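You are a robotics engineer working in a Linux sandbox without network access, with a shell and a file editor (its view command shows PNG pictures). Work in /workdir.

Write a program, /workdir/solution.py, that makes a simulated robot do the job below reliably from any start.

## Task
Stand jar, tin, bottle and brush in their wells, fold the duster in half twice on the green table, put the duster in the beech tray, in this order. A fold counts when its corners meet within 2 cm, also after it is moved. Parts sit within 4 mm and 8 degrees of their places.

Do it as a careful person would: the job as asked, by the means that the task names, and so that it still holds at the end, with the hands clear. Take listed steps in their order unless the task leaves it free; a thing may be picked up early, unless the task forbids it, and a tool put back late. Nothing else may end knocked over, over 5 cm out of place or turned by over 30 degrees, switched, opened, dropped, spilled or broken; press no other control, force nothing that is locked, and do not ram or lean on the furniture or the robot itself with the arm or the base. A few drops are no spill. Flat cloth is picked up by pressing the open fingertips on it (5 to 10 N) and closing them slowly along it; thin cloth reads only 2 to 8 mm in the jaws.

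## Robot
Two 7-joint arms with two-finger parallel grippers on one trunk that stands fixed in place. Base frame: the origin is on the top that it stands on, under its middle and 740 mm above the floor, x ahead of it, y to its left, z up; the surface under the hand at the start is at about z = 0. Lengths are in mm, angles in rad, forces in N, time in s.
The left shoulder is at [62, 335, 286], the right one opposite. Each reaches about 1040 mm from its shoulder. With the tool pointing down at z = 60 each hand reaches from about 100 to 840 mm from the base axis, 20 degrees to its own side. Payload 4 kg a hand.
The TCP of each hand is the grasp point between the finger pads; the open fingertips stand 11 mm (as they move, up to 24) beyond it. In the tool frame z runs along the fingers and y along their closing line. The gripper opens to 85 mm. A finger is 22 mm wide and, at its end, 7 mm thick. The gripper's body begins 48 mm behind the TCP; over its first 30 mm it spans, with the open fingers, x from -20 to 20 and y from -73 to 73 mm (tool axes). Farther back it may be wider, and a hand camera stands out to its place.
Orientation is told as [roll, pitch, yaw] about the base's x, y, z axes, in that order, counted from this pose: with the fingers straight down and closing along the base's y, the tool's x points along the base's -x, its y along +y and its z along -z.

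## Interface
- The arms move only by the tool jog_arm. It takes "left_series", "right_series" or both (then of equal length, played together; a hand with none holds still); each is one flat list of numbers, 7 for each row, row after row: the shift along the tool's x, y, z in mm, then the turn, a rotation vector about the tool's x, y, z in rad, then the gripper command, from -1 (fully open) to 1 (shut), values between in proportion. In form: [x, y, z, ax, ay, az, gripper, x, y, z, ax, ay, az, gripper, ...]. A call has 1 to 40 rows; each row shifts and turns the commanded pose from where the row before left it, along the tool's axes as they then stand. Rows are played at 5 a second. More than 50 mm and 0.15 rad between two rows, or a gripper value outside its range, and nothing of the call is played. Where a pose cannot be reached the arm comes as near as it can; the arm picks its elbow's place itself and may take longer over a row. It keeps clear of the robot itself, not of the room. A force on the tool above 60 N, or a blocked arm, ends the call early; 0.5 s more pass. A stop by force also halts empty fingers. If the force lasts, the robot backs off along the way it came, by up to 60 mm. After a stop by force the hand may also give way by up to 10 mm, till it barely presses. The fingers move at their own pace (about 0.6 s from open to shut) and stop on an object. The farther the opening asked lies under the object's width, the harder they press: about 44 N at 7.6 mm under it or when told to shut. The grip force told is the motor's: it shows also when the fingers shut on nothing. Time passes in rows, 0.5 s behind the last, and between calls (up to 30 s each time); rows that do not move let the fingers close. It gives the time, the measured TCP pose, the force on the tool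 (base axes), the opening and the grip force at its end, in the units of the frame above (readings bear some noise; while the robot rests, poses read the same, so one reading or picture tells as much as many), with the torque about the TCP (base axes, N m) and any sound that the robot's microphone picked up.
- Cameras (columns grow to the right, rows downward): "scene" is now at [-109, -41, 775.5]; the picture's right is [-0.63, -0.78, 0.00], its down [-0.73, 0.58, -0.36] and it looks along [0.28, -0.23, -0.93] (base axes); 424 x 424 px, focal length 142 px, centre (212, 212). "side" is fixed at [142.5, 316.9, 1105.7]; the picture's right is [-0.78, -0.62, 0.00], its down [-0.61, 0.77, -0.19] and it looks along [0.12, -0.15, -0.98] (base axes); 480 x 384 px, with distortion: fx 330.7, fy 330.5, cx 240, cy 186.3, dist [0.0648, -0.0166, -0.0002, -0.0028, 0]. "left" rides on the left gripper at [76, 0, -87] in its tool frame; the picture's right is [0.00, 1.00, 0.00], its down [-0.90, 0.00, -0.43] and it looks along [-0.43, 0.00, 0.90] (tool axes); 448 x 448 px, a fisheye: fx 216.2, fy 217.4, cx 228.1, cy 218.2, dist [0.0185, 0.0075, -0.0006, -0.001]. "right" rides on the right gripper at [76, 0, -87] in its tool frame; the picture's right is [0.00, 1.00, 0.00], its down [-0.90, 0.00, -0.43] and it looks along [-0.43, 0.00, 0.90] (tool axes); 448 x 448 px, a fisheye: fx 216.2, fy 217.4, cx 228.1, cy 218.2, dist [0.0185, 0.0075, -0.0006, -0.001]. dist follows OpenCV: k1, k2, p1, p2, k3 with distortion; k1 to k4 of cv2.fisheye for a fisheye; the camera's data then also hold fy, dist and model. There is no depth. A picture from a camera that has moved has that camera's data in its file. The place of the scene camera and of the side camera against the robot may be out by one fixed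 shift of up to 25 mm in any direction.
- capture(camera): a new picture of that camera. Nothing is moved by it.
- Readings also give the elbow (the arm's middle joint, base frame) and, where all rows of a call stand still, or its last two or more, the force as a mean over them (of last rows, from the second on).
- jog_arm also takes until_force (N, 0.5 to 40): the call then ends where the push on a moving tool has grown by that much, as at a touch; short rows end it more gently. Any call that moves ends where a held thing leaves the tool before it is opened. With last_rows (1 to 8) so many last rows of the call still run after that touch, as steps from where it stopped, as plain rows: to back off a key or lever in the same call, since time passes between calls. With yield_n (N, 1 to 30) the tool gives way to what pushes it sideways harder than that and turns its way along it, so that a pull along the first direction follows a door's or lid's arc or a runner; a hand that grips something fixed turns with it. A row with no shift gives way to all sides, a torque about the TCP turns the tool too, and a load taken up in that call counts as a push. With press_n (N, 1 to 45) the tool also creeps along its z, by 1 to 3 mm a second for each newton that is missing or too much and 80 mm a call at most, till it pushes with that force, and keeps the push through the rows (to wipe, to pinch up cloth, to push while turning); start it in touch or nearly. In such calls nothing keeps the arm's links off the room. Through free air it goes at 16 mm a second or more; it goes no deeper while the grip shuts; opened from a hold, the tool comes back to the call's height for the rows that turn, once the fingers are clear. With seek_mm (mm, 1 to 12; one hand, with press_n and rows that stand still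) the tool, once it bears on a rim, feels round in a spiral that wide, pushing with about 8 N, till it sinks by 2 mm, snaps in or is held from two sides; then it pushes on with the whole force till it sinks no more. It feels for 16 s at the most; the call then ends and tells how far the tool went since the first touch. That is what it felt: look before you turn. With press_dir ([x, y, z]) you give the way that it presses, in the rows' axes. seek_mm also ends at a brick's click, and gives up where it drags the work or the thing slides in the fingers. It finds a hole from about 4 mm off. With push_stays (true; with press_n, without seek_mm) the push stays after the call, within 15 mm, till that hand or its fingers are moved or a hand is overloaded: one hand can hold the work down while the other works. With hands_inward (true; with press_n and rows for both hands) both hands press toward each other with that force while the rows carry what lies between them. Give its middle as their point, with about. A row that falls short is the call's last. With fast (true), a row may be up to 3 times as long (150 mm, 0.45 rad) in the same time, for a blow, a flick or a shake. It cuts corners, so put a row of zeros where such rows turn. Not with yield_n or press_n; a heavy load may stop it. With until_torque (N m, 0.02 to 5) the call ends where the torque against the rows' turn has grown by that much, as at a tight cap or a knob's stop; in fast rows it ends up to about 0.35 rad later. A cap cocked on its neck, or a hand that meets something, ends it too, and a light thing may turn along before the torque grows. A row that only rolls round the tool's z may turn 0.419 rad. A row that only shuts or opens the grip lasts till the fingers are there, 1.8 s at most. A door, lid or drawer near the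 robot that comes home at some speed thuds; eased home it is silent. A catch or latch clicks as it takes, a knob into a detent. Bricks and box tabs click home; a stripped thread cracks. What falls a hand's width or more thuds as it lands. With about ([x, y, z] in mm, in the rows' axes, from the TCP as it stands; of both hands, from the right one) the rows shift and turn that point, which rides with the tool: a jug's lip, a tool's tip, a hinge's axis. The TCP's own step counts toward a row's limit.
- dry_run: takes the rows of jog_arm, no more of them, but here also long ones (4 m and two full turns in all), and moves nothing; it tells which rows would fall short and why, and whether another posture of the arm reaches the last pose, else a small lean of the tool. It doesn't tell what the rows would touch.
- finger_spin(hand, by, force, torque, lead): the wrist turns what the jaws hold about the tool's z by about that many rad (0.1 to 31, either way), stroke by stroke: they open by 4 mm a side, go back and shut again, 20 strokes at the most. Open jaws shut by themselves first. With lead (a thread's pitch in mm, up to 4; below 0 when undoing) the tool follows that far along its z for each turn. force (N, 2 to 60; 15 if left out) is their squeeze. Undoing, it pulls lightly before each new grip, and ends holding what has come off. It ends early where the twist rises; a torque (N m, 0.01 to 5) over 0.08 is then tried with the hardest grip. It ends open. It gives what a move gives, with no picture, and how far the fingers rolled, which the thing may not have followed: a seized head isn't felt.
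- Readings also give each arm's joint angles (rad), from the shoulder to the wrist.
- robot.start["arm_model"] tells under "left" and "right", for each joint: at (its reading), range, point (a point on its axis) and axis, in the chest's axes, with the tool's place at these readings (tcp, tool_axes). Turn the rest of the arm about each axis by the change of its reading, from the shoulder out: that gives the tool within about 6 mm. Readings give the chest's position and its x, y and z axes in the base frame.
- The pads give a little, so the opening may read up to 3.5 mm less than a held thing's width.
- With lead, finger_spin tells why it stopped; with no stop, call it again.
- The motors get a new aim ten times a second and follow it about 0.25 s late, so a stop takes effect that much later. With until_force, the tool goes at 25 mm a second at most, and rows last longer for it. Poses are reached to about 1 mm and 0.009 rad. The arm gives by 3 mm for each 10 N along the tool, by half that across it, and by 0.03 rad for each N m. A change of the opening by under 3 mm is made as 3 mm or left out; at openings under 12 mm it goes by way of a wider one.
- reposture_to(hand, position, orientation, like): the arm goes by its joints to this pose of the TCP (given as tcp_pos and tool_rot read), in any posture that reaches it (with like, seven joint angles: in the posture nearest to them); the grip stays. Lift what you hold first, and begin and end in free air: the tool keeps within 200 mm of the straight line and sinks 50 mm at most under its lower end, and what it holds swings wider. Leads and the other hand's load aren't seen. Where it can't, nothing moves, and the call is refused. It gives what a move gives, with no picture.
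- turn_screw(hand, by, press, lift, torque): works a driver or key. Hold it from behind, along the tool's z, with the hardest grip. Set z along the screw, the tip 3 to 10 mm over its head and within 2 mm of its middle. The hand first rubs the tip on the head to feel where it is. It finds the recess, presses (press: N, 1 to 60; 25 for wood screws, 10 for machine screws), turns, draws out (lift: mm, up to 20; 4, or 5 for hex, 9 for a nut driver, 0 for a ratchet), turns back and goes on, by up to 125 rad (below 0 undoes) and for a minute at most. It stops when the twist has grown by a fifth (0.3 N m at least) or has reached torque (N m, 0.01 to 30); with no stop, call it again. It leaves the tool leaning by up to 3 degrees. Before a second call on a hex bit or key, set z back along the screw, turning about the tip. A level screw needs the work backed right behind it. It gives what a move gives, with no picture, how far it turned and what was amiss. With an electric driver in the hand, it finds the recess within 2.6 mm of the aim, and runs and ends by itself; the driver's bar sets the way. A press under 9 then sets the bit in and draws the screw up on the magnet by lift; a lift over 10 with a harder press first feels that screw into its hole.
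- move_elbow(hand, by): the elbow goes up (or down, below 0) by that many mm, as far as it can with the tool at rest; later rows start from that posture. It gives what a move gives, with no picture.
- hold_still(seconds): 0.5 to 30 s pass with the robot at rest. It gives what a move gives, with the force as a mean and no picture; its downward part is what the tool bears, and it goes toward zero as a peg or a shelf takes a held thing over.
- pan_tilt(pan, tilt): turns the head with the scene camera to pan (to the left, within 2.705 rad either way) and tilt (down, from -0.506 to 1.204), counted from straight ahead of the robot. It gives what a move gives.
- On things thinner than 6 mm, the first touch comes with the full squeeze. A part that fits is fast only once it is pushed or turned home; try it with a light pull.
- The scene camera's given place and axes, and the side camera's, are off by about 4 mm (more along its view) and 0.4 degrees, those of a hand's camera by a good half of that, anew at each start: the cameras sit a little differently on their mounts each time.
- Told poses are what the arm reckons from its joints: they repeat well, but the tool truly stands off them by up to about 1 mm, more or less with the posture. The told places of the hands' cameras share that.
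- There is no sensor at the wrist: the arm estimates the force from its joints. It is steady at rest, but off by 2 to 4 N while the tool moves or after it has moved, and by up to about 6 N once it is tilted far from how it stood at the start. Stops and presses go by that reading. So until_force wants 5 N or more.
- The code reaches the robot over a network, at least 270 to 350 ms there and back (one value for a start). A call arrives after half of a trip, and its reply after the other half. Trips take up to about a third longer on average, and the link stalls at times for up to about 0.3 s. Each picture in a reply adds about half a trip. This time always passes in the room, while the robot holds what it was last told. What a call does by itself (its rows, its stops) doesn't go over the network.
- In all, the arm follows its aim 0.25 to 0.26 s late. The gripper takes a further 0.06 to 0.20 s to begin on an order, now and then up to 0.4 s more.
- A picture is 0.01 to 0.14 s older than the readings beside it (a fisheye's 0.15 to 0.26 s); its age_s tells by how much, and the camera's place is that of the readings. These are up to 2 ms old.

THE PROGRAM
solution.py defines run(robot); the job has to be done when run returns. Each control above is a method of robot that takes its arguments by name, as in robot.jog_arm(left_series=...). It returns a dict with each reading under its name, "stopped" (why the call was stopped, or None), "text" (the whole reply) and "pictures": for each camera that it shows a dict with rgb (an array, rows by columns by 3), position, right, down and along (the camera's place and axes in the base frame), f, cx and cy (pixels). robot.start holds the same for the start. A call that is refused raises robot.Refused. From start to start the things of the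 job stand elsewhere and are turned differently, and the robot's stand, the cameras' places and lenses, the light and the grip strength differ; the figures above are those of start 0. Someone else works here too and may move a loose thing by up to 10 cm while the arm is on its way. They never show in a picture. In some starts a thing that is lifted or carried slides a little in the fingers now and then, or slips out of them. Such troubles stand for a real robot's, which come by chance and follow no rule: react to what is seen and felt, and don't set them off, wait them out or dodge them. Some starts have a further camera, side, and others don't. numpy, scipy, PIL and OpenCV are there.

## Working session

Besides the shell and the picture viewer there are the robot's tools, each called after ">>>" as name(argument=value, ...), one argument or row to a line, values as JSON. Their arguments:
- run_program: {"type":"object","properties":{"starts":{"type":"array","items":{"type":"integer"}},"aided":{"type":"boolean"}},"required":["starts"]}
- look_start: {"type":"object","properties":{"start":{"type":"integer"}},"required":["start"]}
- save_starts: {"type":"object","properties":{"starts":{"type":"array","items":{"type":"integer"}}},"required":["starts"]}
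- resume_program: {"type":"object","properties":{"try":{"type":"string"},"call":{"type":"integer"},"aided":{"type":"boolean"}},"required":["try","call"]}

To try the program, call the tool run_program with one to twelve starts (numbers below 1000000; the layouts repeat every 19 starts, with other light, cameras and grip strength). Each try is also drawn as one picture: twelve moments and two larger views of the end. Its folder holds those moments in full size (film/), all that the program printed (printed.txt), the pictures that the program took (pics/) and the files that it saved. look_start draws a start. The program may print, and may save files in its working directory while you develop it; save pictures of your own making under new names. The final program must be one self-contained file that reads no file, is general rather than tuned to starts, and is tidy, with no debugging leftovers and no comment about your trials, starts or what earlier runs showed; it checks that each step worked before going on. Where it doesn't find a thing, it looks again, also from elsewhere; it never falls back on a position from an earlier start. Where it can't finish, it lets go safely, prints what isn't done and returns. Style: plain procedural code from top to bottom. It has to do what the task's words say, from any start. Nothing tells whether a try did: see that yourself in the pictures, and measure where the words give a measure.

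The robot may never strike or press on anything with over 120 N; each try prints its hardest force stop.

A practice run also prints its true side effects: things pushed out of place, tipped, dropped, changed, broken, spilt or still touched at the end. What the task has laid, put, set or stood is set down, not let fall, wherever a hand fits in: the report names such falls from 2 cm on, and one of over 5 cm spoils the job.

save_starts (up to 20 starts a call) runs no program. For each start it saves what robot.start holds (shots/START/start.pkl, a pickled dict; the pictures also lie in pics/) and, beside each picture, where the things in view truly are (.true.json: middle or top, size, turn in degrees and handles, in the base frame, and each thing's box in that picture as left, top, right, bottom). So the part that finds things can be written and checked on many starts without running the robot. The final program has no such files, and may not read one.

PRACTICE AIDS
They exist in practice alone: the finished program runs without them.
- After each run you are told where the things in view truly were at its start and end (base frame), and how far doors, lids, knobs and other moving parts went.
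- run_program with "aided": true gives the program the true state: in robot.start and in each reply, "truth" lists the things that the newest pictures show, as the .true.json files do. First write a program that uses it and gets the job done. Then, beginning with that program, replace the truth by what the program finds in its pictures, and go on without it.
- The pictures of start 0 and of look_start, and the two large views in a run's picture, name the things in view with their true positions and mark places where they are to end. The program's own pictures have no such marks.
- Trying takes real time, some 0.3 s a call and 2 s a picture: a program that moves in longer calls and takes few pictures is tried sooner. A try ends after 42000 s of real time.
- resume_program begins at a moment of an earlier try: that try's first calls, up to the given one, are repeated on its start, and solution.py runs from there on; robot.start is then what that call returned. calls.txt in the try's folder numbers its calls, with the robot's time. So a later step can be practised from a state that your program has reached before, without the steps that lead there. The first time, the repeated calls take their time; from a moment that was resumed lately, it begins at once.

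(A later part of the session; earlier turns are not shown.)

>>> run_program(
  starts=[99,100,102,104,105,108,109,110,112,114,116,117],
  aided=true,
)

```text
start 99: the program ran to its end; ended at 1649 s after 505 calls; force stops 0; side effects: none; picture: runs/141_start99/film.png
truly, at the start (base frame, mm): oak holder middle [187.0, -29.0, 14.0], turned 81.0 degrees; beeswax jar middle [317.0, 249.0, 27.0], turned 160.0 degrees; polish tin middle [261.0, -27.0, 19.0], turned -89.0 degrees; oil bottle middle [365.0, 43.0, 50.0], turned -15.0 degrees; stubby brush middle [337.0, 142.0, 53.0], turned -23.0 degrees; duster middle [113.0, 668.0, 25.0], its own corners [[68.0, 668.0, 2.0], [96.0, 756.0, 5.0], [167.0, 745.0, 1.0], [87.0, 558.0, 11.0]], 19% lying open; green table top [65.0, 160.0, 0.0], turned 90.0 degrees; beech tray top [326.0, 701.0, 4.0], turned 74.0 degrees; polish board middle [345.0, 80.0, 4.0], turned 90.0 degrees; beech tray middle [326.0, 701.0, 13.0], turned 74.0 degrees
truly, at the end (base frame, mm): oak holder middle [188.0, -29.0, 14.0], turned 81.0 degrees; beeswax jar middle [177.0, -97.0, 35.0], turned -167.0 degrees; polish tin middle [186.0, -41.0, 43.0], turned -130.0 degrees; oil bottle middle [195.0, 6.0, 50.0], turned -69.0 degrees; stubby brush middle [201.0, 49.0, 53.0], turned -92.0 degrees; duster middle [312.0, 364.0, 2.0], its own corners [[167.0, 519.0, 1.0], [469.0, 519.0, 1.0], [467.0, 205.0, 3.0], [159.0, 221.0, 4.0]], 98% lying open; green table top [65.0, 160.0, 0.0], turned 90.0 degrees; beech tray top [293.0, 705.0, 4.0], turned 71.0 degrees; beech tray middle [293.0, 705.0, 13.0], turned 71.0 degrees
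! I309 C[8z1,-16z3] s ! C[-8z1,-0z3] s ! C[-52z1,3z20] s ! C[-31z1,1z6] s T[-40z27,-41z23] s cap

start 100: the program ran to its end; ended at 1529 s after 468 calls; force stops 0; side effects: none; picture: runs/141_start100/film.png
truly, at the start (base frame, mm): oak holder middle [272.0, 97.0, 14.0], turned 70.0 degrees; beeswax jar middle [467.0, 270.0, 27.0], turned 82.0 degrees; polish tin middle [341.0, 59.0, 19.0], turned 87.0 degrees; oil bottle middle [479.0, 38.0, 50.0], turned 8.0 degrees; stubby brush middle [469.0, 143.0, 53.0], turned 90.0 degrees; duster middle [218.0, 718.0, 23.0], its own corners [[170.0, 733.0, 5.0], [242.0, 806.0, 3.0], [288.0, 788.0, 1.0], [250.0, 594.0, 14.0]], 23% lying open; green table top [165.0, 210.0, 0.0], turned 90.0 degrees; beech tray top [390.0, 714.0, 4.0], turned 89.0 degrees; polish board middle [441.0, 125.0, 4.0], turned 90.0 degrees; beech tray middle [390.0, 714.0, 13.0], turned 89.0 degrees
truly, at the end (base frame, mm): oak holder middle [280.0, 102.0, 14.0], turned 69.0 degrees; beeswax jar middle [255.0, 38.0, 35.0], turned 139.0 degrees; polish tin middle [275.0, 91.0, 43.0], turned -125.0 degrees; oil bottle middle [292.0, 136.0, 50.0], turned -70.0 degrees; stubby brush middle [308.0, 177.0, 53.0], turned 8.0 degrees; duster middle [337.0, -303.0, 4.0], its own corners [[512.0, -391.0, 2.0], [276.0, -420.0, 1.0], [153.0, -182.0, 7.0], [456.0, -133.0, 3.0]], 89% lying open; green table top [165.0, 210.0, 0.0], turned 90.0 degrees; beech tray top [390.0, 714.0, 4.0], turned 89.0 degrees
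! I266 C[10z1,11z1] s T[-34z1,-32z3] s R[18z1,13z1] F877 h12 q14/20 s q14/18 ! C[-30z1,-2z3] s ! cap

start 102: the program ran to its end; ended at 1512 s after 431 calls; force stops 0; side effects: none; picture: runs/141_start102/film.png
truly, at the start (base frame, mm): oak holder middle [109.0, 128.0, 14.0], turned -171.0 degrees; beeswax jar middle [309.0, 179.0, 27.0], turned -73.0 degrees; polish tin middle [390.0, -52.0, 19.0], turned -92.0 degrees; oil bottle middle [265.0, -71.0, 50.0], turned 40.0 degrees; stubby brush middle [318.0, 40.0, 53.0], turned 86.0 degrees; duster middle [62.0, 687.0, 24.0], its own corners [[11.0, 692.0, 1.0], [72.0, 765.0, 4.0], [138.0, 742.0, 3.0], [6.0, 599.0, 15.0]], 19% lying open; green table top [15.0, 110.0, 0.0], turned 90.0 degrees; beech tray top [280.0, 555.0, 4.0], turned 90.0 degrees; beech tray middle [280.0, 555.0, 13.0], turned 90.0 degrees; polish board middle [289.0, 24.0, 4.0], turned 86.0 degrees
truly, at the end (base frame, mm): oak holder middle [108.0, 127.0, 14.0], turned -171.0 degrees; beeswax jar middle [177.0, 137.0, 35.0], turned 71.0 degrees; polish tin middle [121.0, 128.0, 43.0], turned 159.0 degrees; oil bottle middle [73.0, 122.0, 50.0], turned 3.0 degrees; stubby brush middle [31.0, 115.0, 53.0], turned 35.0 degrees; duster middle [274.0, -108.0, 4.0], its own corners [[94.0, 16.0, 6.0], [382.0, 69.0, 1.0], [449.0, -231.0, -12.0], [165.0, -275.0, 10.0]], 94% lying open; green table top [15.0, 110.0, 0.0], turned 90.0 degrees; beech tray top [280.0, 555.0, 4.0], turned 90.0 degrees; beech tray middle [280.0, 555.0, 13.0], turned 90.0 degrees
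! I378 R[10z1,-5z-19] F973 h13 q41/99 C[13z-1,-2z13] T[-61z3,-97z1] cap

start 104: the program ran to its end; ended at 1692 s after 512 calls; force stops 0; side effects: none; picture: runs/141_start104/film.png
truly, at the start (base frame, mm): oak holder middle [246.0, 18.0, 14.0], turned 58.0 degrees; beeswax jar middle [361.0, -27.0, 35.0], turned 114.0 degrees; polish tin middle [276.0, -83.0, 43.0], turned -30.0 degrees; oil bottle middle [410.0, -137.0, 15.0], turned -135.0 degrees; stubby brush middle [435.0, -33.0, 53.0], turned -133.0 degrees; duster middle [639.0, 600.0, 24.0], its own corners [[613.0, 649.0, 6.0], [717.0, 640.0, 4.0], [720.0, 562.0, 1.0], [525.0, 562.0, 11.0]], 20% lying open; green table top [230.0, 209.0, 0.0], turned 45.0 degrees; beech tray top [736.0, 378.0, 4.0], turned 44.0 degrees; polish board middle [371.0, -46.0, 4.0], turned 45.0 degrees; beech tray middle [736.0, 378.0, 13.0], turned 44.0 degrees
truly, at the end (base frame, mm): oak holder middle [246.0, 18.0, 14.0], turned 58.0 degrees; beeswax jar middle [209.0, -40.0, 35.0], turned 157.0 degrees; polish tin middle [240.0, 7.0, 43.0], turned 72.0 degrees; oil bottle middle [265.0, 48.0, 50.0], turned -93.0 degrees; stubby brush middle [288.0, 85.0, 53.0], turned -120.0 degrees; duster middle [383.0, 322.0, 4.0], its own corners [[378.0, 108.0, 18.0], [572.0, 321.0, 16.0], [375.0, 531.0, 6.0], [177.0, 332.0, 4.0]], 88% lying open; green table top [230.0, 209.0, 0.0], turned 45.0 degrees; beech tray top [736.0, 378.0, 4.0], turned 44.0 degrees
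! I263 C[2z1,11z1] s T[-51z12,-45z3] s C[-14z1,-32z1] s ! C[-18z1,-50z3] T[-50z14,-48z2] s R[-12z18,10z7] C[-12z18,10z7] s T[-47z1,-39z10] cap

start 105: the program ran to its end; ended at 725 s after 230 calls; force stops 0; side effects: none; picture: runs/141_start105/film.png
truly, at the start (base frame, mm): oak holder middle [293.0, 153.0, 14.0], turned -73.0 degrees; beeswax jar middle [402.0, 289.0, 27.0], turned 87.0 degrees; polish tin middle [470.0, 110.0, 43.0], turned -38.0 degrees; oil bottle middle [433.0, 44.0, 50.0], turned -130.0 degrees; stubby brush middle [466.0, 185.0, 53.0], turned -175.0 degrees; duster middle [189.0, 670.0, 23.0], its own corners [[146.0, 665.0, 1.0], [183.0, 769.0, 8.0], [246.0, 734.0, 1.0], [150.0, 624.0, 1.0]], 16% lying open; green table top [165.0, 210.0, 0.0], turned 90.0 degrees; beech tray top [425.0, 692.0, 4.0], turned 76.0 degrees; polish board middle [444.0, 139.0, 4.0], turned 87.0 degrees; beech tray middle [425.0, 692.0, 13.0], turned 76.0 degrees
truly, at the end (base frame, mm): oak holder middle [287.0, 151.0, 14.0], turned -74.0 degrees; beeswax jar middle [267.0, 218.0, 35.0], turned -16.0 degrees; polish tin middle [283.0, 165.0, 43.0], turned -142.0 degrees; oil bottle middle [297.0, 117.0, 50.0], turned -70.0 degrees; stubby brush middle [308.0, 75.0, 53.0], turned -115.0 degrees; duster middle [430.0, 689.0, 9.0], its own corners [[335.0, 641.0, 10.0], [337.0, 644.0, 12.0], [341.0, 633.0, 5.0], [336.0, 649.0, 5.0]], 27% lying open; green table top [165.0, 210.0, 0.0], turned 90.0 degrees; beech tray top [425.0, 692.0, 4.0], turned 76.0 degrees
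! I200 R[14z3,15z1] F485 h15 q29/18 s q29/16 t17/13 DONE718

start 108: the program ran to its end; ended at 1616 s after 478 calls; force stops 0; side effects: none; picture: runs/141_start108/film.png
truly, at the start (base frame, mm): oak holder middle [175.0, 33.0, 14.0], turned 45.0 degrees; beeswax jar middle [358.0, 249.0, 27.0], turned -24.0 degrees; polish tin middle [446.0, 177.0, 19.0], turned 89.0 degrees; oil bottle middle [339.0, 0.0, 50.0], turned 166.0 degrees; stubby brush middle [373.0, 98.0, 53.0], turned 90.0 degrees; duster middle [106.0, 713.0, 21.0], its own corners [[63.0, 708.0, 1.0], [71.0, 816.0, 23.0], [171.0, 782.0, 1.0], [77.0, 671.0, 1.0]], 19% lying open; green table top [65.0, 160.0, 0.0], turned 90.0 degrees; beech tray top [331.0, 608.0, 4.0], turned 92.0 degrees; polish board middle [345.0, 80.0, 4.0], turned 90.0 degrees; beech tray middle [331.0, 608.0, 13.0], turned 92.0 degrees
truly, at the end (base frame, mm): oak holder middle [172.0, 39.0, 14.0], turned 44.0 degrees; beeswax jar middle [121.0, -8.0, 35.0], turned -9.0 degrees; polish tin middle [162.0, 29.0, 43.0], turned 173.0 degrees; oil bottle middle [197.0, 63.0, 50.0], turned 134.0 degrees; stubby brush middle [230.0, 95.0, 53.0], turned 73.0 degrees; duster middle [355.0, -149.0, 4.0], its own corners [[492.0, 9.0, 1.0], [458.0, -255.0, 7.0], [215.0, -316.0, 10.0], [205.0, -12.0, 1.0]], 83% lying open; green table top [65.0, 160.0, 0.0], turned 90.0 degrees; beech tray top [331.0, 608.0, 4.0], turned 92.0 degrees; beech tray middle [331.0, 608.0, 13.0], turned 92.0 degrees
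! I638 C[-16z23,-15z2] s T[-48z26,-42z1] R[3z7,8z3] F1043 h36 C[-10z1,-9z8] T[-52z17,-43z8] s cap

start 109: the program ran to its end; ended at 1523 s after 436 calls; force stops 0; side effects: none; picture: runs/141_start109/film.png
truly, at the start (base frame, mm): oak holder middle [111.0, 64.0, 14.0], turned -89.0 degrees; beeswax jar middle [230.0, 290.0, 27.0], turned -69.0 degrees; polish tin middle [336.0, 175.0, 43.0], turned -179.0 degrees; oil bottle middle [339.0, 46.0, 50.0], turned 66.0 degrees; stubby brush middle [275.0, 163.0, 53.0], turned 134.0 degrees; duster middle [-6.0, 765.0, 20.0], its own corners [[-46.0, 794.0, 1.0], [27.0, 856.0, 7.0], [96.0, 798.0, 1.0], [-65.0, 727.0, 1.0]], 19% lying open; green table top [15.0, 210.0, 0.0], turned 90.0 degrees; beech tray top [263.0, 720.0, 4.0], turned 81.0 degrees; polish board middle [295.0, 130.0, 4.0], turned 90.0 degrees; beech tray middle [263.0, 720.0, 13.0], turned 81.0 degrees
truly, at the end (base frame, mm): oak holder middle [111.0, 65.0, 14.0], turned -89.0 degrees; beeswax jar middle [110.0, 133.0, 35.0], turned 97.0 degrees; polish tin middle [110.0, 79.0, 43.0], turned -148.0 degrees; oil bottle middle [111.0, 30.0, 50.0], turned 68.0 degrees; stubby brush middle [113.0, -14.0, 53.0], turned 120.0 degrees; duster middle [295.0, -194.0, 2.0], its own corners [[127.0, -68.0, 8.0], [205.0, -314.0, 2.0], [447.0, -335.0, -30.0], [431.0, -33.0, 8.0]], 87% lying open; green table top [15.0, 210.0, 0.0], turned 90.0 degrees; beech tray top [263.0, 720.0, 4.0], turned 81.0 degrees; beech tray middle [263.0, 720.0, 13.0], turned 81.0 degrees
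! I230 C[9z1,1z12] T[-51z-12,-55z20] ns C[6z11,-12z1] T[-47z11,-45z16] s cap

start 110: the program ran to its end; ended at 1134 s after 367 calls; force stops 0; side effects: none; picture: runs/141_start110/film.png
truly, at the start (base frame, mm): oak holder middle [134.0, 60.0, 14.0], turned -60.0 degrees; beeswax jar middle [304.0, -90.0, 35.0], turned 16.0 degrees; polish tin middle [141.0, -168.0, 43.0], turned -113.0 degrees; oil bottle middle [277.0, -203.0, 15.0], turned 44.0 degrees; stubby brush middle [358.0, -14.0, 45.0], turned -95.0 degrees; duster middle [507.0, 472.0, 26.0], its own corners [[464.0, 505.0, 1.0], [573.0, 539.0, 9.0], [604.0, 497.0, 1.0], [409.0, 470.0, 1.0]], 18% lying open; green table top [88.0, 138.0, 0.0], turned 45.0 degrees; beech tray top [637.0, 301.0, 4.0], turned 42.0 degrees; polish board middle [231.0, -119.0, 4.0], turned 43.0 degrees; beech tray middle [637.0, 301.0, 13.0], turned 42.0 degrees
truly, at the end (base frame, mm): oak holder middle [134.0, 61.0, 14.0], turned -60.0 degrees; beeswax jar middle [100.0, 121.0, 35.0], turned 17.0 degrees; polish tin middle [127.0, 74.0, 43.0], turned 142.0 degrees; oil bottle middle [152.0, 30.0, 50.0], turned 99.0 degrees; stubby brush middle [174.0, -6.0, 53.0], turned -94.0 degrees; duster middle [640.0, 305.0, 8.0], its own corners [[637.0, 199.0, 14.0], [640.0, 204.0, 5.0], [636.0, 199.0, 6.0], [631.0, 202.0, 7.0]], 27% lying open; green table top [88.0, 138.0, 0.0], turned 45.0 degrees; beech tray top [637.0, 301.0, 4.0], turned 42.0 degrees
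! I253 C[2z1,2z11] s T[-44z1,-46z13] C[7z4,-9z13] s T[-42z7,-49z1] s C[11z2,4z11] s T[-42z8,-39z1] R[11z1,13z12] F912 h9 q16/12 s q16/12 t11/10 DONE1126

start 112: the program ran to its end; ended at 1508 s after 447 calls; force stops 0; side effects: none; picture: runs/141_start112/film.png
truly, at the start (base frame, mm): oak holder middle [278.0, 169.0, 14.0], turned 98.0 degrees; beeswax jar middle [402.0, 336.0, 27.0], turned -117.0 degrees; polish tin middle [478.0, 134.0, 43.0], turned -93.0 degrees; oil bottle middle [414.0, 95.0, 50.0], turned -146.0 degrees; stubby brush middle [362.0, 177.0, 45.0], turned -1.0 degrees; duster middle [140.0, 771.0, 24.0], its own corners [[81.0, 776.0, 1.0], [164.0, 864.0, 1.0], [203.0, 836.0, 1.0], [162.0, 642.0, 1.0]], 22% lying open; green table top [165.0, 260.0, 0.0], turned 90.0 degrees; beech tray top [410.0, 760.0, 4.0], turned 86.0 degrees; beech tray middle [410.0, 760.0, 13.0], turned 86.0 degrees; polish board middle [449.0, 177.0, 4.0], turned 86.0 degrees
truly, at the end (base frame, mm): oak holder middle [278.0, 169.0, 14.0], turned 98.0 degrees; beeswax jar middle [288.0, 99.0, 35.0], turned -50.0 degrees; polish tin middle [281.0, 155.0, 43.0], turned -39.0 degrees; oil bottle middle [274.0, 203.0, 50.0], turned -93.0 degrees; stubby brush middle [268.0, 246.0, 53.0], turned 52.0 degrees; duster middle [398.0, -89.0, 4.0], its own corners [[238.0, 42.0, 1.0], [514.0, 57.0, 1.0], [575.0, -211.0, 3.0], [267.0, -255.0, 9.0]], 86% lying open; green table top [165.0, 260.0, 0.0], turned 90.0 degrees; beech tray top [410.0, 760.0, 4.0], turned 86.0 degrees
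! I284 R[4z1,13z3] F655 h12 q16/22 s q18/22 C[1z2,11z3] T[-37z8,-34z6] s R[7z1,13z2] F1253 h11 ! cap

start 114: the program ran to its end; ended at 1640 s after 511 calls; force stops 0; side effects: none; picture: runs/141_start114/film.png
truly, at the start (base frame, mm): oak holder middle [177.0, 73.0, 14.0], turned -39.0 degrees; beeswax jar middle [340.0, -3.0, 27.0], turned 108.0 degrees; polish tin middle [149.0, -131.0, 43.0], turned -45.0 degrees; oil bottle middle [254.0, -228.0, 15.0], turned -135.0 degrees; stubby brush middle [270.0, -52.0, 53.0], turned 97.0 degrees; duster middle [434.0, 460.0, 25.0], its own corners [[389.0, 485.0, 1.0], [495.0, 543.0, 7.0], [527.0, 482.0, 1.0], [379.0, 440.0, 1.0]], 17% lying open; green table top [88.0, 138.0, 0.0], turned 45.0 degrees; beech tray top [647.0, 341.0, 4.0], turned 63.0 degrees; polish board middle [230.0, -117.0, 4.0], turned 45.0 degrees; beech tray middle [647.0, 341.0, 13.0], turned 63.0 degrees
truly, at the end (base frame, mm): oak holder middle [178.0, 74.0, 14.0], turned -40.0 degrees; beeswax jar middle [126.0, 118.0, 35.0], turned 79.0 degrees; polish tin middle [169.0, 82.0, 43.0], turned 5.0 degrees; oil bottle middle [206.0, 52.0, 50.0], turned 11.0 degrees; stubby brush middle [240.0, 23.0, 53.0], turned 116.0 degrees; duster middle [443.0, 123.0, 2.0], its own corners [[438.0, -91.0, 11.0], [246.0, 134.0, 1.0], [460.0, 342.0, 4.0], [649.0, 98.0, 2.0]], 96% lying open; green table top [88.0, 138.0, 0.0], turned 45.0 degrees; beech tray top [647.0, 341.0, 4.0], turned 63.0 degrees
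! I327 C[-6z1,-7z1] T[-48z12,-41z3] s C[0z1,3z1] T[-50z13,-45z4] s C[-7z1,3z1] T[-56z15,-49z3] s C[2z1,5z3] T[-52z15,-46z5] s C[-0z1,7z6] T[-50z15,-48z14] s C[-11z1,14z-6] T[-53z15,-45z3] s C[-2z1,1z3] T[-52z13,-50z7] s cap

start 116: the program ran to its end; ended at 1550 s after 451 calls; force stops 0; side effects: none; picture: runs/141_start116/film.png
truly, at the start (base frame, mm): oak holder middle [260.0, 60.0, 14.0], turned -51.0 degrees; beeswax jar middle [456.0, 116.0, 35.0], turned -144.0 degrees; polish tin middle [418.0, -67.0, 43.0], turned -46.0 degrees; oil bottle middle [546.0, -15.0, 15.0], turned -92.0 degrees; stubby brush middle [468.0, 34.0, 53.0], turned 96.0 degrees; duster middle [151.0, 599.0, 26.0], its own corners [[111.0, 634.0, 1.0], [185.0, 680.0, 4.0], [239.0, 646.0, 1.0], [103.0, 578.0, 35.0]], 15% lying open; green table top [165.0, 110.0, 0.0], turned 90.0 degrees; beech tray top [426.0, 533.0, 4.0], turned 80.0 degrees; polish board middle [445.0, 30.0, 4.0], turned 90.0 degrees; beech tray middle [426.0, 533.0, 13.0], turned 80.0 degrees
truly, at the end (base frame, mm): oak holder middle [261.0, 61.0, 14.0], turned -51.0 degrees; beeswax jar middle [218.0, 115.0, 35.0], turned 134.0 degrees; polish tin middle [253.0, 70.0, 43.0], turned -113.0 degrees; oil bottle middle [284.0, 32.0, 50.0], turned -15.0 degrees; stubby brush middle [311.0, 0.0, 53.0], turned 180.0 degrees; duster middle [505.0, -222.0, 9.0], its own corners [[555.0, -91.0, 1.0], [528.0, -317.0, 1.0], [585.0, -359.0, -1.0], [529.0, -77.0, 12.0]], 36% lying open; green table top [165.0, 110.0, 0.0], turned 90.0 degrees; beech tray top [426.0, 533.0, 4.0], turned 80.0 degrees
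! I240 C[-24z12,-24z1] s T[-59z14,-51z10] s C[-32z16,-6z1] s ! C[-7z18,-10z-27] s T[-61z1,-55z2] C[-7z16,-10z1] T[-42z16,-41z11] s R[-6z25,12z1] F1355 h36 cap

start 117: the program ran to its end; ended at 1201 s after 388 calls; force stops 0; side effects: none; picture: runs/141_start117/film.png
truly, at the start (base frame, mm): oak holder middle [223.0, 172.0, 14.0], turned 42.0 degrees; beeswax jar middle [377.0, 208.0, 35.0], turned 90.0 degrees; polish tin middle [500.0, 174.0, 19.0], turned 90.0 degrees; oil bottle middle [436.0, 102.0, 50.0], turned -179.0 degrees; stubby brush middle [427.0, 220.0, 53.0], turned -1.0 degrees; duster middle [172.0, 727.0, 26.0], its own corners [[128.0, 743.0, 1.0], [207.0, 823.0, 6.0], [238.0, 785.0, 1.0], [129.0, 663.0, 1.0]], 18% lying open; green table top [115.0, 210.0, 0.0], turned 90.0 degrees; beech tray top [375.0, 719.0, 4.0], turned 107.0 degrees; polish board middle [395.0, 130.0, 4.0], turned 90.0 degrees; beech tray middle [375.0, 719.0, 13.0], turned 107.0 degrees
truly, at the end (base frame, mm): oak holder middle [206.0, 167.0, 14.0], turned 37.0 degrees; beeswax jar middle [151.0, 125.0, 35.0], turned 100.0 degrees; polish tin middle [194.0, 159.0, 43.0], turned 70.0 degrees; oil bottle middle [235.0, 189.0, 50.0], turned -141.0 degrees; stubby brush middle [268.0, 215.0, 53.0], turned -45.0 degrees; duster middle [374.0, 720.0, 8.0], its own corners [[282.0, 770.0, 5.0], [277.0, 763.0, 6.0], [275.0, 763.0, 7.0], [281.0, 761.0, 9.0]], 27% lying open; green table top [115.0, 210.0, 0.0], turned 90.0 degrees; beech tray top [375.0, 719.0, 4.0], turned 107.0 degrees
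! I732 R[20z1,13z1] F965 h12 q15/13 s q15/12 t10/10 DONE1194
```

```bash
cd /workdir; grep -H "Looking again\|TROUBLE\|Going on" runs/141_*/log.txt | cut -c1-220; cat dev/states.py | head -40
```

```text
runs/141_start100/log.txt:Looking again: the right hand cannot reach the duster there.
runs/141_start100/log.txt:Looking again: the left hand has not caught the duster.
runs/141_start102/log.txt:Looking again: the right hand did not get there: stopped in row 12 (right hand): the held thing left the tool; the commanded pose is now the measured one.
runs/141_start104/log.txt:Looking again: the right hand has not caught the duster.
runs/141_start108/log.txt:Looking again: the tin does not go into its well.
runs/141_start108/log.txt:Looking again: the bottle does not go into its well.
runs/141_start112/log.txt:Looking again: the jar is not where it was.
runs/141_start112/log.txt:Looking again: the layers of the duster do not come up alike.
runs/141_start114/log.txt:Looking again: the jar is not where it was.
runs/141_start116/log.txt:Looking again: the left hand has not caught the duster.
runs/141_start117/log.txt:Looking again: the tin is not where it was.
runs/141_start117/log.txt:Looking again: the right hand did not get there: stopped in row 9 (right hand): the held thing left the tool; the commanded pose is now the measured one.
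runs/141_start117/log.txt:Looking again: the brush does not go into its well.
runs/141_start99/log.txt:Looking again: the left hand did not get there: stopped in row 4 (left hand): the held thing left the tool; the commanded pose is now the measured one.
runs/141_start99/log.txt:Looking again: the right hand has not caught the duster.
runs/141_start99/log.txt:Looking again: the left hand has not caught the duster.
runs/141_start99/log.txt:Looking again: the right hand has not caught the duster.
exec(open('/workdir/dev/lib.py').read())
def states(runs=('132','134')):
    out=[]
    for r in runs:
        for f in sorted(glob.glob(f'/workdir/runs/{r}_*/stow.jsonl')):
            d=f[:-11]; last=None
            for l in open(f):
                D=json.loads(l)
                for E in D['states']:
                    if E.get('C') is None or 'trouble' in E.get('V',{}) or 'close' not in E: continue
                    C=np.array(E['C'],float); g=max(np.linalg.norm(a-b) for a in C for b in C)
                    if g<48: out.append(dict(E,dir=d,g=g,name=d[-11:].replace('_start','_')+E['tag']+str(E['v'])))
    return out
def view_of(d,k):
    P=pickle.load(open(f'{d}/v{k:03d}.pkl','rb')); scene.update(P['scene']); note(P['readings']|{'pictures':{}})
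    for h in HANDS: arm[h,'opening'],arm[h,'load']=85.,NO_LOAD
    v=make_view(P['picture'],P['camera']); T=P['truth']; T=T['things'] if isinstance(T,dict) else T
    v['T']=T; v['C']=np.array([t for t in T if 'duster' in t['name'] and 'centre' in t][0]['own_corners']); return v
def crop(v,m,half=50,size=250,text='',gain=1.3,out=None):
    c=project(v,m); r=half*v['f']/norm(m-v['position']); s=np.linspace(-r,r,size)
    a=0 if out is None else angle_of(np.r_[project(v,m+out*10)-c,0])+np.pi/2
    R=np.array([[np.cos(a),-np.sin(a)],[np.sin(a),np.cos(a)]])
    G=np.stack(np.meshgrid(s,s),-1)@R.T+c
    im=np.clip(sample(v['rgb'],G)*gain,0,255).astype(np.uint8)[...,::-1].copy()
    order=np.argsort(v['C'][:,2])
    for k,q in enumerate(v['C'][order]): cv2.circle(im,tuple(int(x) for x in ((project(v,q)-c)@R+r)/r*size/2),2,((0,0,255),(0,128,255),(0,255,255),(255,0,255))[k],-1)
    cv2.putText(im,text,(2,12),0,.4,(0,255,255)); return im
```

```bash
cd /workdir; grep -v "^line\|^edge\|^pressed" runs/141_start114/log.txt | sed -n '/^sight/,$p' | cut -c1-230 | head -120
```

```text
sight v039 t=337 area 0.17 whole True [(0.7, [489.0, 501.0])]
   true [[389.0, 485.0, 1.0], [495.0, 543.0, 7.0], [527.0, 482.0, 1.0], [379.0, 440.0, 1.0]] 0.17 gaps [121, 138, 69, 46, 155, 154]
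hang left -0.31 [446. 508.   0.] -> [[362.0, 465.0, 448.0], [400.0, 30.0, 11.0]]
lifted [5.6]
sight v041 t=379 area 0.24 whole True [(1.02, [325.0, 179.0]), (0.51, [413.0, 35.0])]
   true [[371.0, 76.0, 57.0], [462.0, 38.0, 1.0], [335.0, 121.0, 1.0], [331.0, 208.0, 10.0]] 0.23 gaps [113, 80, 152, 146, 215, 88]
pair 3.19 330 [[288.0, 161.0, 0.0], [391.0, 13.0, 0.0]] -> [[405.0, 385.0, 11.0], [595.0, 115.0, 11.0]] [0.82 0.57 0.  ]
lifted [2.3, 3.2]
taut 278 stopped in row 2 (right hand): the force on the tool changed by as much as was asked; the commanded pose now lies on the row's line, as far along as the tool got [([3.7, -2.3, -1.9], 2.3), ([-1.2, 1.4, -0.7], 3.2)]
sight v043 t=453 area 0.39 whole True [(1.02, [432.0, 136.0])]
   true [[382.0, 100.0, 2.0], [589.0, 146.0, 5.0], [408.0, 117.0, 8.0], [423.0, 368.0, 1.0]] 0.39 gaps [212, 32, 183, 271, 277, 252]
pair 1.48 164 [[464.0, 330.0, 0.0], [437.0, 168.0, 0.0]] -> [[338.0, 348.0, 11.0], [222.0, 232.0, 11.0]] [-0.71  0.71  0.  ]
lifted [2.9, 0.0]
again right 1
lifted [7.9]
sight v044 t=514 area 0.80 whole True [(1.02, [532.0, 228.0]), (1.02, [375.0, 46.0]), (1.01, [189.0, 223.0])]
   true [[566.0, 233.0, 1.0], [375.0, 34.0, 1.0], [163.0, 224.0, 1.0], [335.0, 362.0, 1.0]] 0.77 gaps [276, 403, 285, 265, 330, 221]
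pair 1.58 164 [[328.0, 360.0, 0.0], [211.0, 246.0, 0.0]] -> [[338.0, 348.0, 11.0], [222.0, 232.0, 11.0]] [-0.71  0.71  0.  ]
lifted [2.3, 8.5]
sight v045 t=569 area 0.93 whole True [(1.02, [553.0, 203.0]), (1.02, [364.0, 32.0]), (0.98, [370.0, 380.0]), (0.92, [189.0, 221.0])]
   true [[588.0, 202.0, 1.0], [362.0, 19.0, 1.0], [163.0, 225.0, 1.0], [381.0, 406.0, 1.0]] 0.9 gaps [291, 426, 286, 291, 387, 283]
corners [([378.0, 411.0], 4.7, True), ([156.0, 221.0], 4.9, True), ([361.0, -0.0], 13.0, True), ([586.0, 203.0], -1.4, True)]
turn plan 0.66
rise 19.5 21.6 [0.48 0.12]
pair 0.66 255 [[421.0, 338.0, 0.0], [238.0, 160.0, 0.0]] -> [[630.0, 120.0, 11.0], [450.0, -60.0, 11.0]] [ 0.71 -0.71  0.  ]
lifted [2.3, 2.3]
sight v047 t=627 area 0.64 whole True [(1.02, [590.0, 154.0]), (1.02, [334.0, 50.0]), (1.02, [509.0, 246.0]), (0.97, [404.0, -9.0])]
   true [[510.0, 279.0, 1.0], [318.0, 47.0, 12.0], [370.0, -11.0, 7.0], [597.0, 183.0, 3.0]] 0.62 gaps [301, 322, 78, 130, 311, 299]
corners [([509.0, 278.0], -1.6, True), ([302.0, 47.0], 7.7, True), ([443.0, -88.0], 3.6, False), ([660.0, 132.0], 7.8, False)]
rise 24.8 22.3 [0.42 0.11]
smooth right 0.86 [302.  47.   0.] [0. 0. 0.]
back plan 0.87
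pair 0.87 180 [[561.0, 137.0, 0.0], [426.0, 17.0, 0.0]] -> [[344.0, 354.0, 11.0], [216.0, 226.0, 11.0]] [-0.71  0.71  0.  ]
lifted [2.3, 2.3]
sight v050 t=722 area 0.97 whole True [(1.02, [545.0, 215.0]), (1.02, [362.0, 30.0]), (0.99, [175.0, 211.0]), (0.97, [359.0, 393.0])]
   true [[580.0, 213.0, 1.0], [361.0, 16.0, 1.0], [149.0, 216.0, 1.0], [360.0, 419.0, 1.0]] 0.94 gaps [295, 431, 291, 301, 403, 293]
corners [([359.0, 425.0], 6.3, True), ([142.0, 214.0], 6.7, True), ([362.0, -3.0], 13.4, True), ([577.0, 215.0], -2.2, True)]
turn plan 0.66
rise 19.1 22.5 [0.48 0.12]
pair 0.66 282 [[428.0, 344.0, 0.0], [229.0, 145.0, 0.0]] -> [[640.0, 130.0, 11.0], [440.0, -70.0, 11.0]] [ 0.71 -0.71  0.  ]
lifted [2.3, 2.3]
sight v052 t=780 area 0.66 whole True [(1.02, [336.0, 47.0]), (1.02, [521.0, 236.0]), (1.02, [585.0, 165.0]), (0.97, [399.0, -20.0])]
   true [[522.0, 270.0, 1.0], [319.0, 47.0, 13.0], [367.0, -18.0, 9.0], [585.0, 197.0, 4.0]] 0.63 gaps [302, 327, 81, 96, 306, 306]
corners [([521.0, 268.0], -1.7, True), ([303.0, 47.0], 9.0, True), ([442.0, -96.0], -1.9, False), ([664.0, 126.0], 2.1, False)]
rise 23.5 23.3 [0.41 0.16]
smooth left 0.62 [303.  47.   0.] [ 0. -0.  0.]
back plan 0.73
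pair 0.73 192 [[560.0, 141.0, 0.0], [424.0, 6.0, 0.0]] -> [[348.0, 358.0, 11.0], [212.0, 222.0, 11.0]] [-0.71  0.71  0.  ]
lifted [2.0, 2.3]
sight v056 t=863 area 0.67 whole True [(1.02, [447.0, 392.0]), (1.02, [427.0, 132.0]), (1.02, [188.0, 202.0]), (0.99, [363.0, 387.0])]
   true [[472.0, 416.0, 1.0], [432.0, 124.0, 1.0], [155.0, 199.0, 1.0], [360.0, 417.0, 1.0]] 0.66 gaps [295, 384, 287, 112, 302, 299]
pair 1.2 184 [[339.0, 360.0, 0.0], [211.0, 228.0, 0.0]] -> [[345.0, 355.0, 11.0], [215.0, 225.0, 11.0]] [-0.71  0.71  0.  ]
lifted [2.3, 2.3]
sight v057 t=914 area 0.92 whole True [(1.02, [537.0, 207.0]), (1.02, [338.0, 36.0]), (0.92, [360.0, 395.0])]
   true [[571.0, 203.0, 1.0], [336.0, 26.0, 1.0], [153.0, 221.0, 1.0], [361.0, 421.0, 1.0]] 0.89 gaps [294, 418, 267, 303, 396, 289]
corners [([360.0, 428.0], 7.0, True), ([141.0, 211.0], 5.3, False), ([333.0, 4.0], 14.3, True), ([569.0, 204.0], -2.3, True)]
turn plan 0.67
rise 18.2 20.9 [0.48 0.12]
pair 0.67 276 [[429.0, 337.0, 0.0], [228.0, 148.0, 0.0]] -> [[637.0, 127.0, 11.0], [443.0, -67.0, 11.0]] [ 0.71 -0.71  0.  ]
lifted [2.0, 2.3]
sight v059 t=971 area 0.60 whole True [(1.02, [526.0, 232.0]), (1.02, [343.0, 42.0]), (1.0, [387.0, -1.0]), (0.94, [576.0, 177.0])]
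   true [[526.0, 265.0, 1.0], [332.0, 40.0, 15.0], [353.0, -2.0, 4.0], [576.0, 205.0, 3.0]] 0.59 gaps [297, 318, 48, 78, 295, 304]
corners [([526.0, 265.0], -1.2, True), ([311.0, 42.0], 9.6, True), ([442.0, -88.0], -1.8, False), ([658.0, 142.0], 2.1, False)]
rise 22.9 20.5 [0.39 0.04]
smooth left 0.54 [311.  42.   0.] [ 0. -0.  0.]
back plan 0.63
pair 0.63 192 [[553.0, 155.0, 0.0], [411.0, 25.0, 0.0]] -> [[348.0, 358.0, 11.0], [212.0, 222.0, 11.0]] [-0.71  0.71  0.  ]
lifted [2.3, 2.3]
sight v062 t=1049 area 0.99 whole True [(1.02, [362.0, 29.0]), (1.02, [547.0, 216.0]), (1.02, [176.0, 217.0]), (0.95, [355.0, 396.0])]
   true [[581.0, 215.0, 1.0], [362.0, 16.0, 1.0], [143.0, 217.0, 1.0], [351.0, 423.0, 3.0]] 0.96 gaps [296, 438, 297, 310, 407, 293]
corners [([352.0, 428.0], 3.7, True), ([144.0, 217.0], 1.5, True), ([362.0, -4.0], 12.6, True), ([579.0, 219.0], -2.1, True)]
turn plan 0.66
rise 19.9 22.3 [0.49 0.12]
pair 0.66 278 [[424.0, 345.0, 0.0], [228.0, 149.0, 0.0]] -> [[638.0, 128.0, 11.0], [442.0, -68.0, 11.0]] [ 0.71 -0.71  0.  ]
lifted [2.3, 2.3]
sight v064 t=1107 area 0.66 whole True [(1.02, [396.0, -16.0]), (1.02, [333.0, 54.0]), (1.02, [524.0, 239.0]), (1.01, [584.0, 167.0])]
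   true [[526.0, 274.0, 1.0], [320.0, 55.0, 15.0], [363.0, -13.0, 7.0], [585.0, 199.0, 5.0]] 0.65 gaps [301, 330, 81, 96, 302, 307]
corners [([524.0, 271.0], -2.7, True), ([301.0, 54.0], 7.5, True), ([438.0, -90.0], -3.8, False), ([663.0, 135.0], 9.2, False)]
rise 25.0 23.2 [0.42 0.15]
smooth left 0.29 [301.  54.   0.] [ 0. -0.  0.]
back plan 0.57
pair 0.57 196 [[561.0, 144.0, 0.0], [419.0, 9.0, 0.0]] -> [[349.0, 359.0, 11.0], [211.0, 221.0, 11.0]] [-0.71  0.71  0.  ]
lifted [2.0, 2.3]
sight v067 t=1177 area 0.97 whole True [(1.02, [536.0, 205.0]), (1.02, [352.0, 19.0]), (1.02, [162.0, 204.0]), (0.92, [350.0, 385.0])]
   true [[572.0, 204.0, 1.0], [352.0, 9.0, 1.0], [131.0, 206.0, 1.0], [343.0, 415.0, 6.0]] 0.97 gaps [294, 441, 296, 311, 406, 298]
corners [([344.0, 417.0], 0.3, True), ([130.0, 204.0], 3.6, True), ([352.0, -14.0], 12.2, True), ([569.0, 205.0], -0.6, True)]
turn plan 0.71
rise 20.2 22.9 [0.51 0.13]
pair 0.71 249 [[313.0, 323.0, 0.0], [489.0, 147.0, 0.0]] -> [[428.0, 318.0, 11.0], [252.0, 142.0, 11.0]] [-0.71  0.71  0.  ]
lifted [2.0, 2.0]
sight v069 t=1251 area 0.71 whole True [(1.02, [569.0, 216.0]), (1.02, [385.0, 25.0]), (1.02, [300.0, 106.0]), (0.97, [478.0, 291.0])]
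   true [[301.0, 68.0, 6.0], [384.0, 9.0, 15.0], [602.0, 216.0, 1.0], [506.0, 285.0, 14.0]] 0.67 gaps [102, 335, 301, 299, 302, 119]
corners [([449.0, 365.0], 3.3, False), ([231.0, 136.0], 3.1, False), ([385.0, -8.0], 8.1, True), ([602.0, 219.0], -0.5, True)]
rise 24.4 23.4 [0.41 0.12]
smooth left 0.01 [385.  -8.   0.] [ 0. -0.  0.]
back plan 1.3
pair 1.3 188 [[451.0, 268.0, 0.0], [322.0, 131.0, 0.0]] -> [[586.0, 96.0, 11.0], [454.0, -36.0, 11.0]] [ 0.71 -0.71  0.  ]
lifted [1.6, 2.0]
sight v072 t=1324 area 0.91 whole True [(1.02, [263.0, 92.0]), (1.01, [439.0, 292.0]), (0.96, [622.0, 102.0]), (0.75, [432.0, -60.0])]
   true [[418.0, -90.0, 1.0], [253.0, 92.0, 1.0], [439.0, 325.0, 1.0], [655.0, 98.0, -6.0]] 0.9 gaps [246, 416, 298, 303, 402, 313]
corners [([436.0, 324.0], 1.5, True), ([231.0, 89.0], 11.5, True), ([416.0, -88.0], 2.8, True), ([654.0, 97.0], 6.5, True)]
turn plan 0.38
rise 21.0 22.4 [0.48 0.14]
pair 0.38 256 [[570.0, 174.0, 0.0], [393.0, -12.0, 0.0]] -> [[431.0, 321.0, 11.0], [249.0, 139.0, 11.0]] [-0.71  0.71  0.  ]
lifted [2.3, 2.0]
sight v074 t=1401 area 0.60 whole True [(1.02, [335.0, 31.0]), (1.02, [296.0, 83.0]), (1.02, [538.0, 199.0]), (0.92, [472.0, 266.0])]
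   true [[289.0, 49.0, 4.0], [333.0, 17.0, 15.0], [573.0, 197.0, 1.0], [507.0, 263.0, 3.0]] 0.59 gaps [56, 320, 300, 305, 302, 93]
corners [([435.0, 343.0], -2.6, False), ([209.0, 133.0], 22.5, False), ([330.0, -1.0], 7.3, True), ([571.0, 196.0], 0.9, True)]
rise 25.2 23.4 [0.42 0.11]
smooth left 0.03 [330.  -1.   0.] [ 0. -0.  0.]
back plan 1.67
pair 1.67 184 [[449.0, 242.0, 0.0], [325.0, 102.0, 0.0]] -> [[585.0, 95.0, 11.0], [455.0, -35.0, 11.0]] [ 0.71 -0.71  0.  ]
lifted [2.0, 2.0]
sight v077 t=1485 area 0.96 whole True [(1.02, [261.0, 104.0]), (1.01, [442.0, 297.0]), (1.01, [445.0, -72.0]), (0.68, [617.0, 106.0])]
   true [[448.0, -103.0, 2.0], [248.0, 105.0, 1.0], [441.0, 330.0, 1.0], [647.0, 97.0, 3.0]] 0.94 gaps [289, 433, 296, 282, 399, 311]
corners [([442.0, 330.0], 0.8, True), ([228.0, 104.0], 10.3, True), ([445.0, -105.0], 2.3, True), ([649.0, 100.0], 2.2, True)]
turn plan 0.38
rise 22.2 23.4 [0.48 0.27]
pair 0.38 275 [[573.0, 176.0, 0.0], [381.0, -20.0, 0.0]] -> [[437.0, 327.0, 11.0], [243.0, 133.0, 11.0]] [-0.71  0.71  0.  ]
lifted [2.3, 2.3]
```

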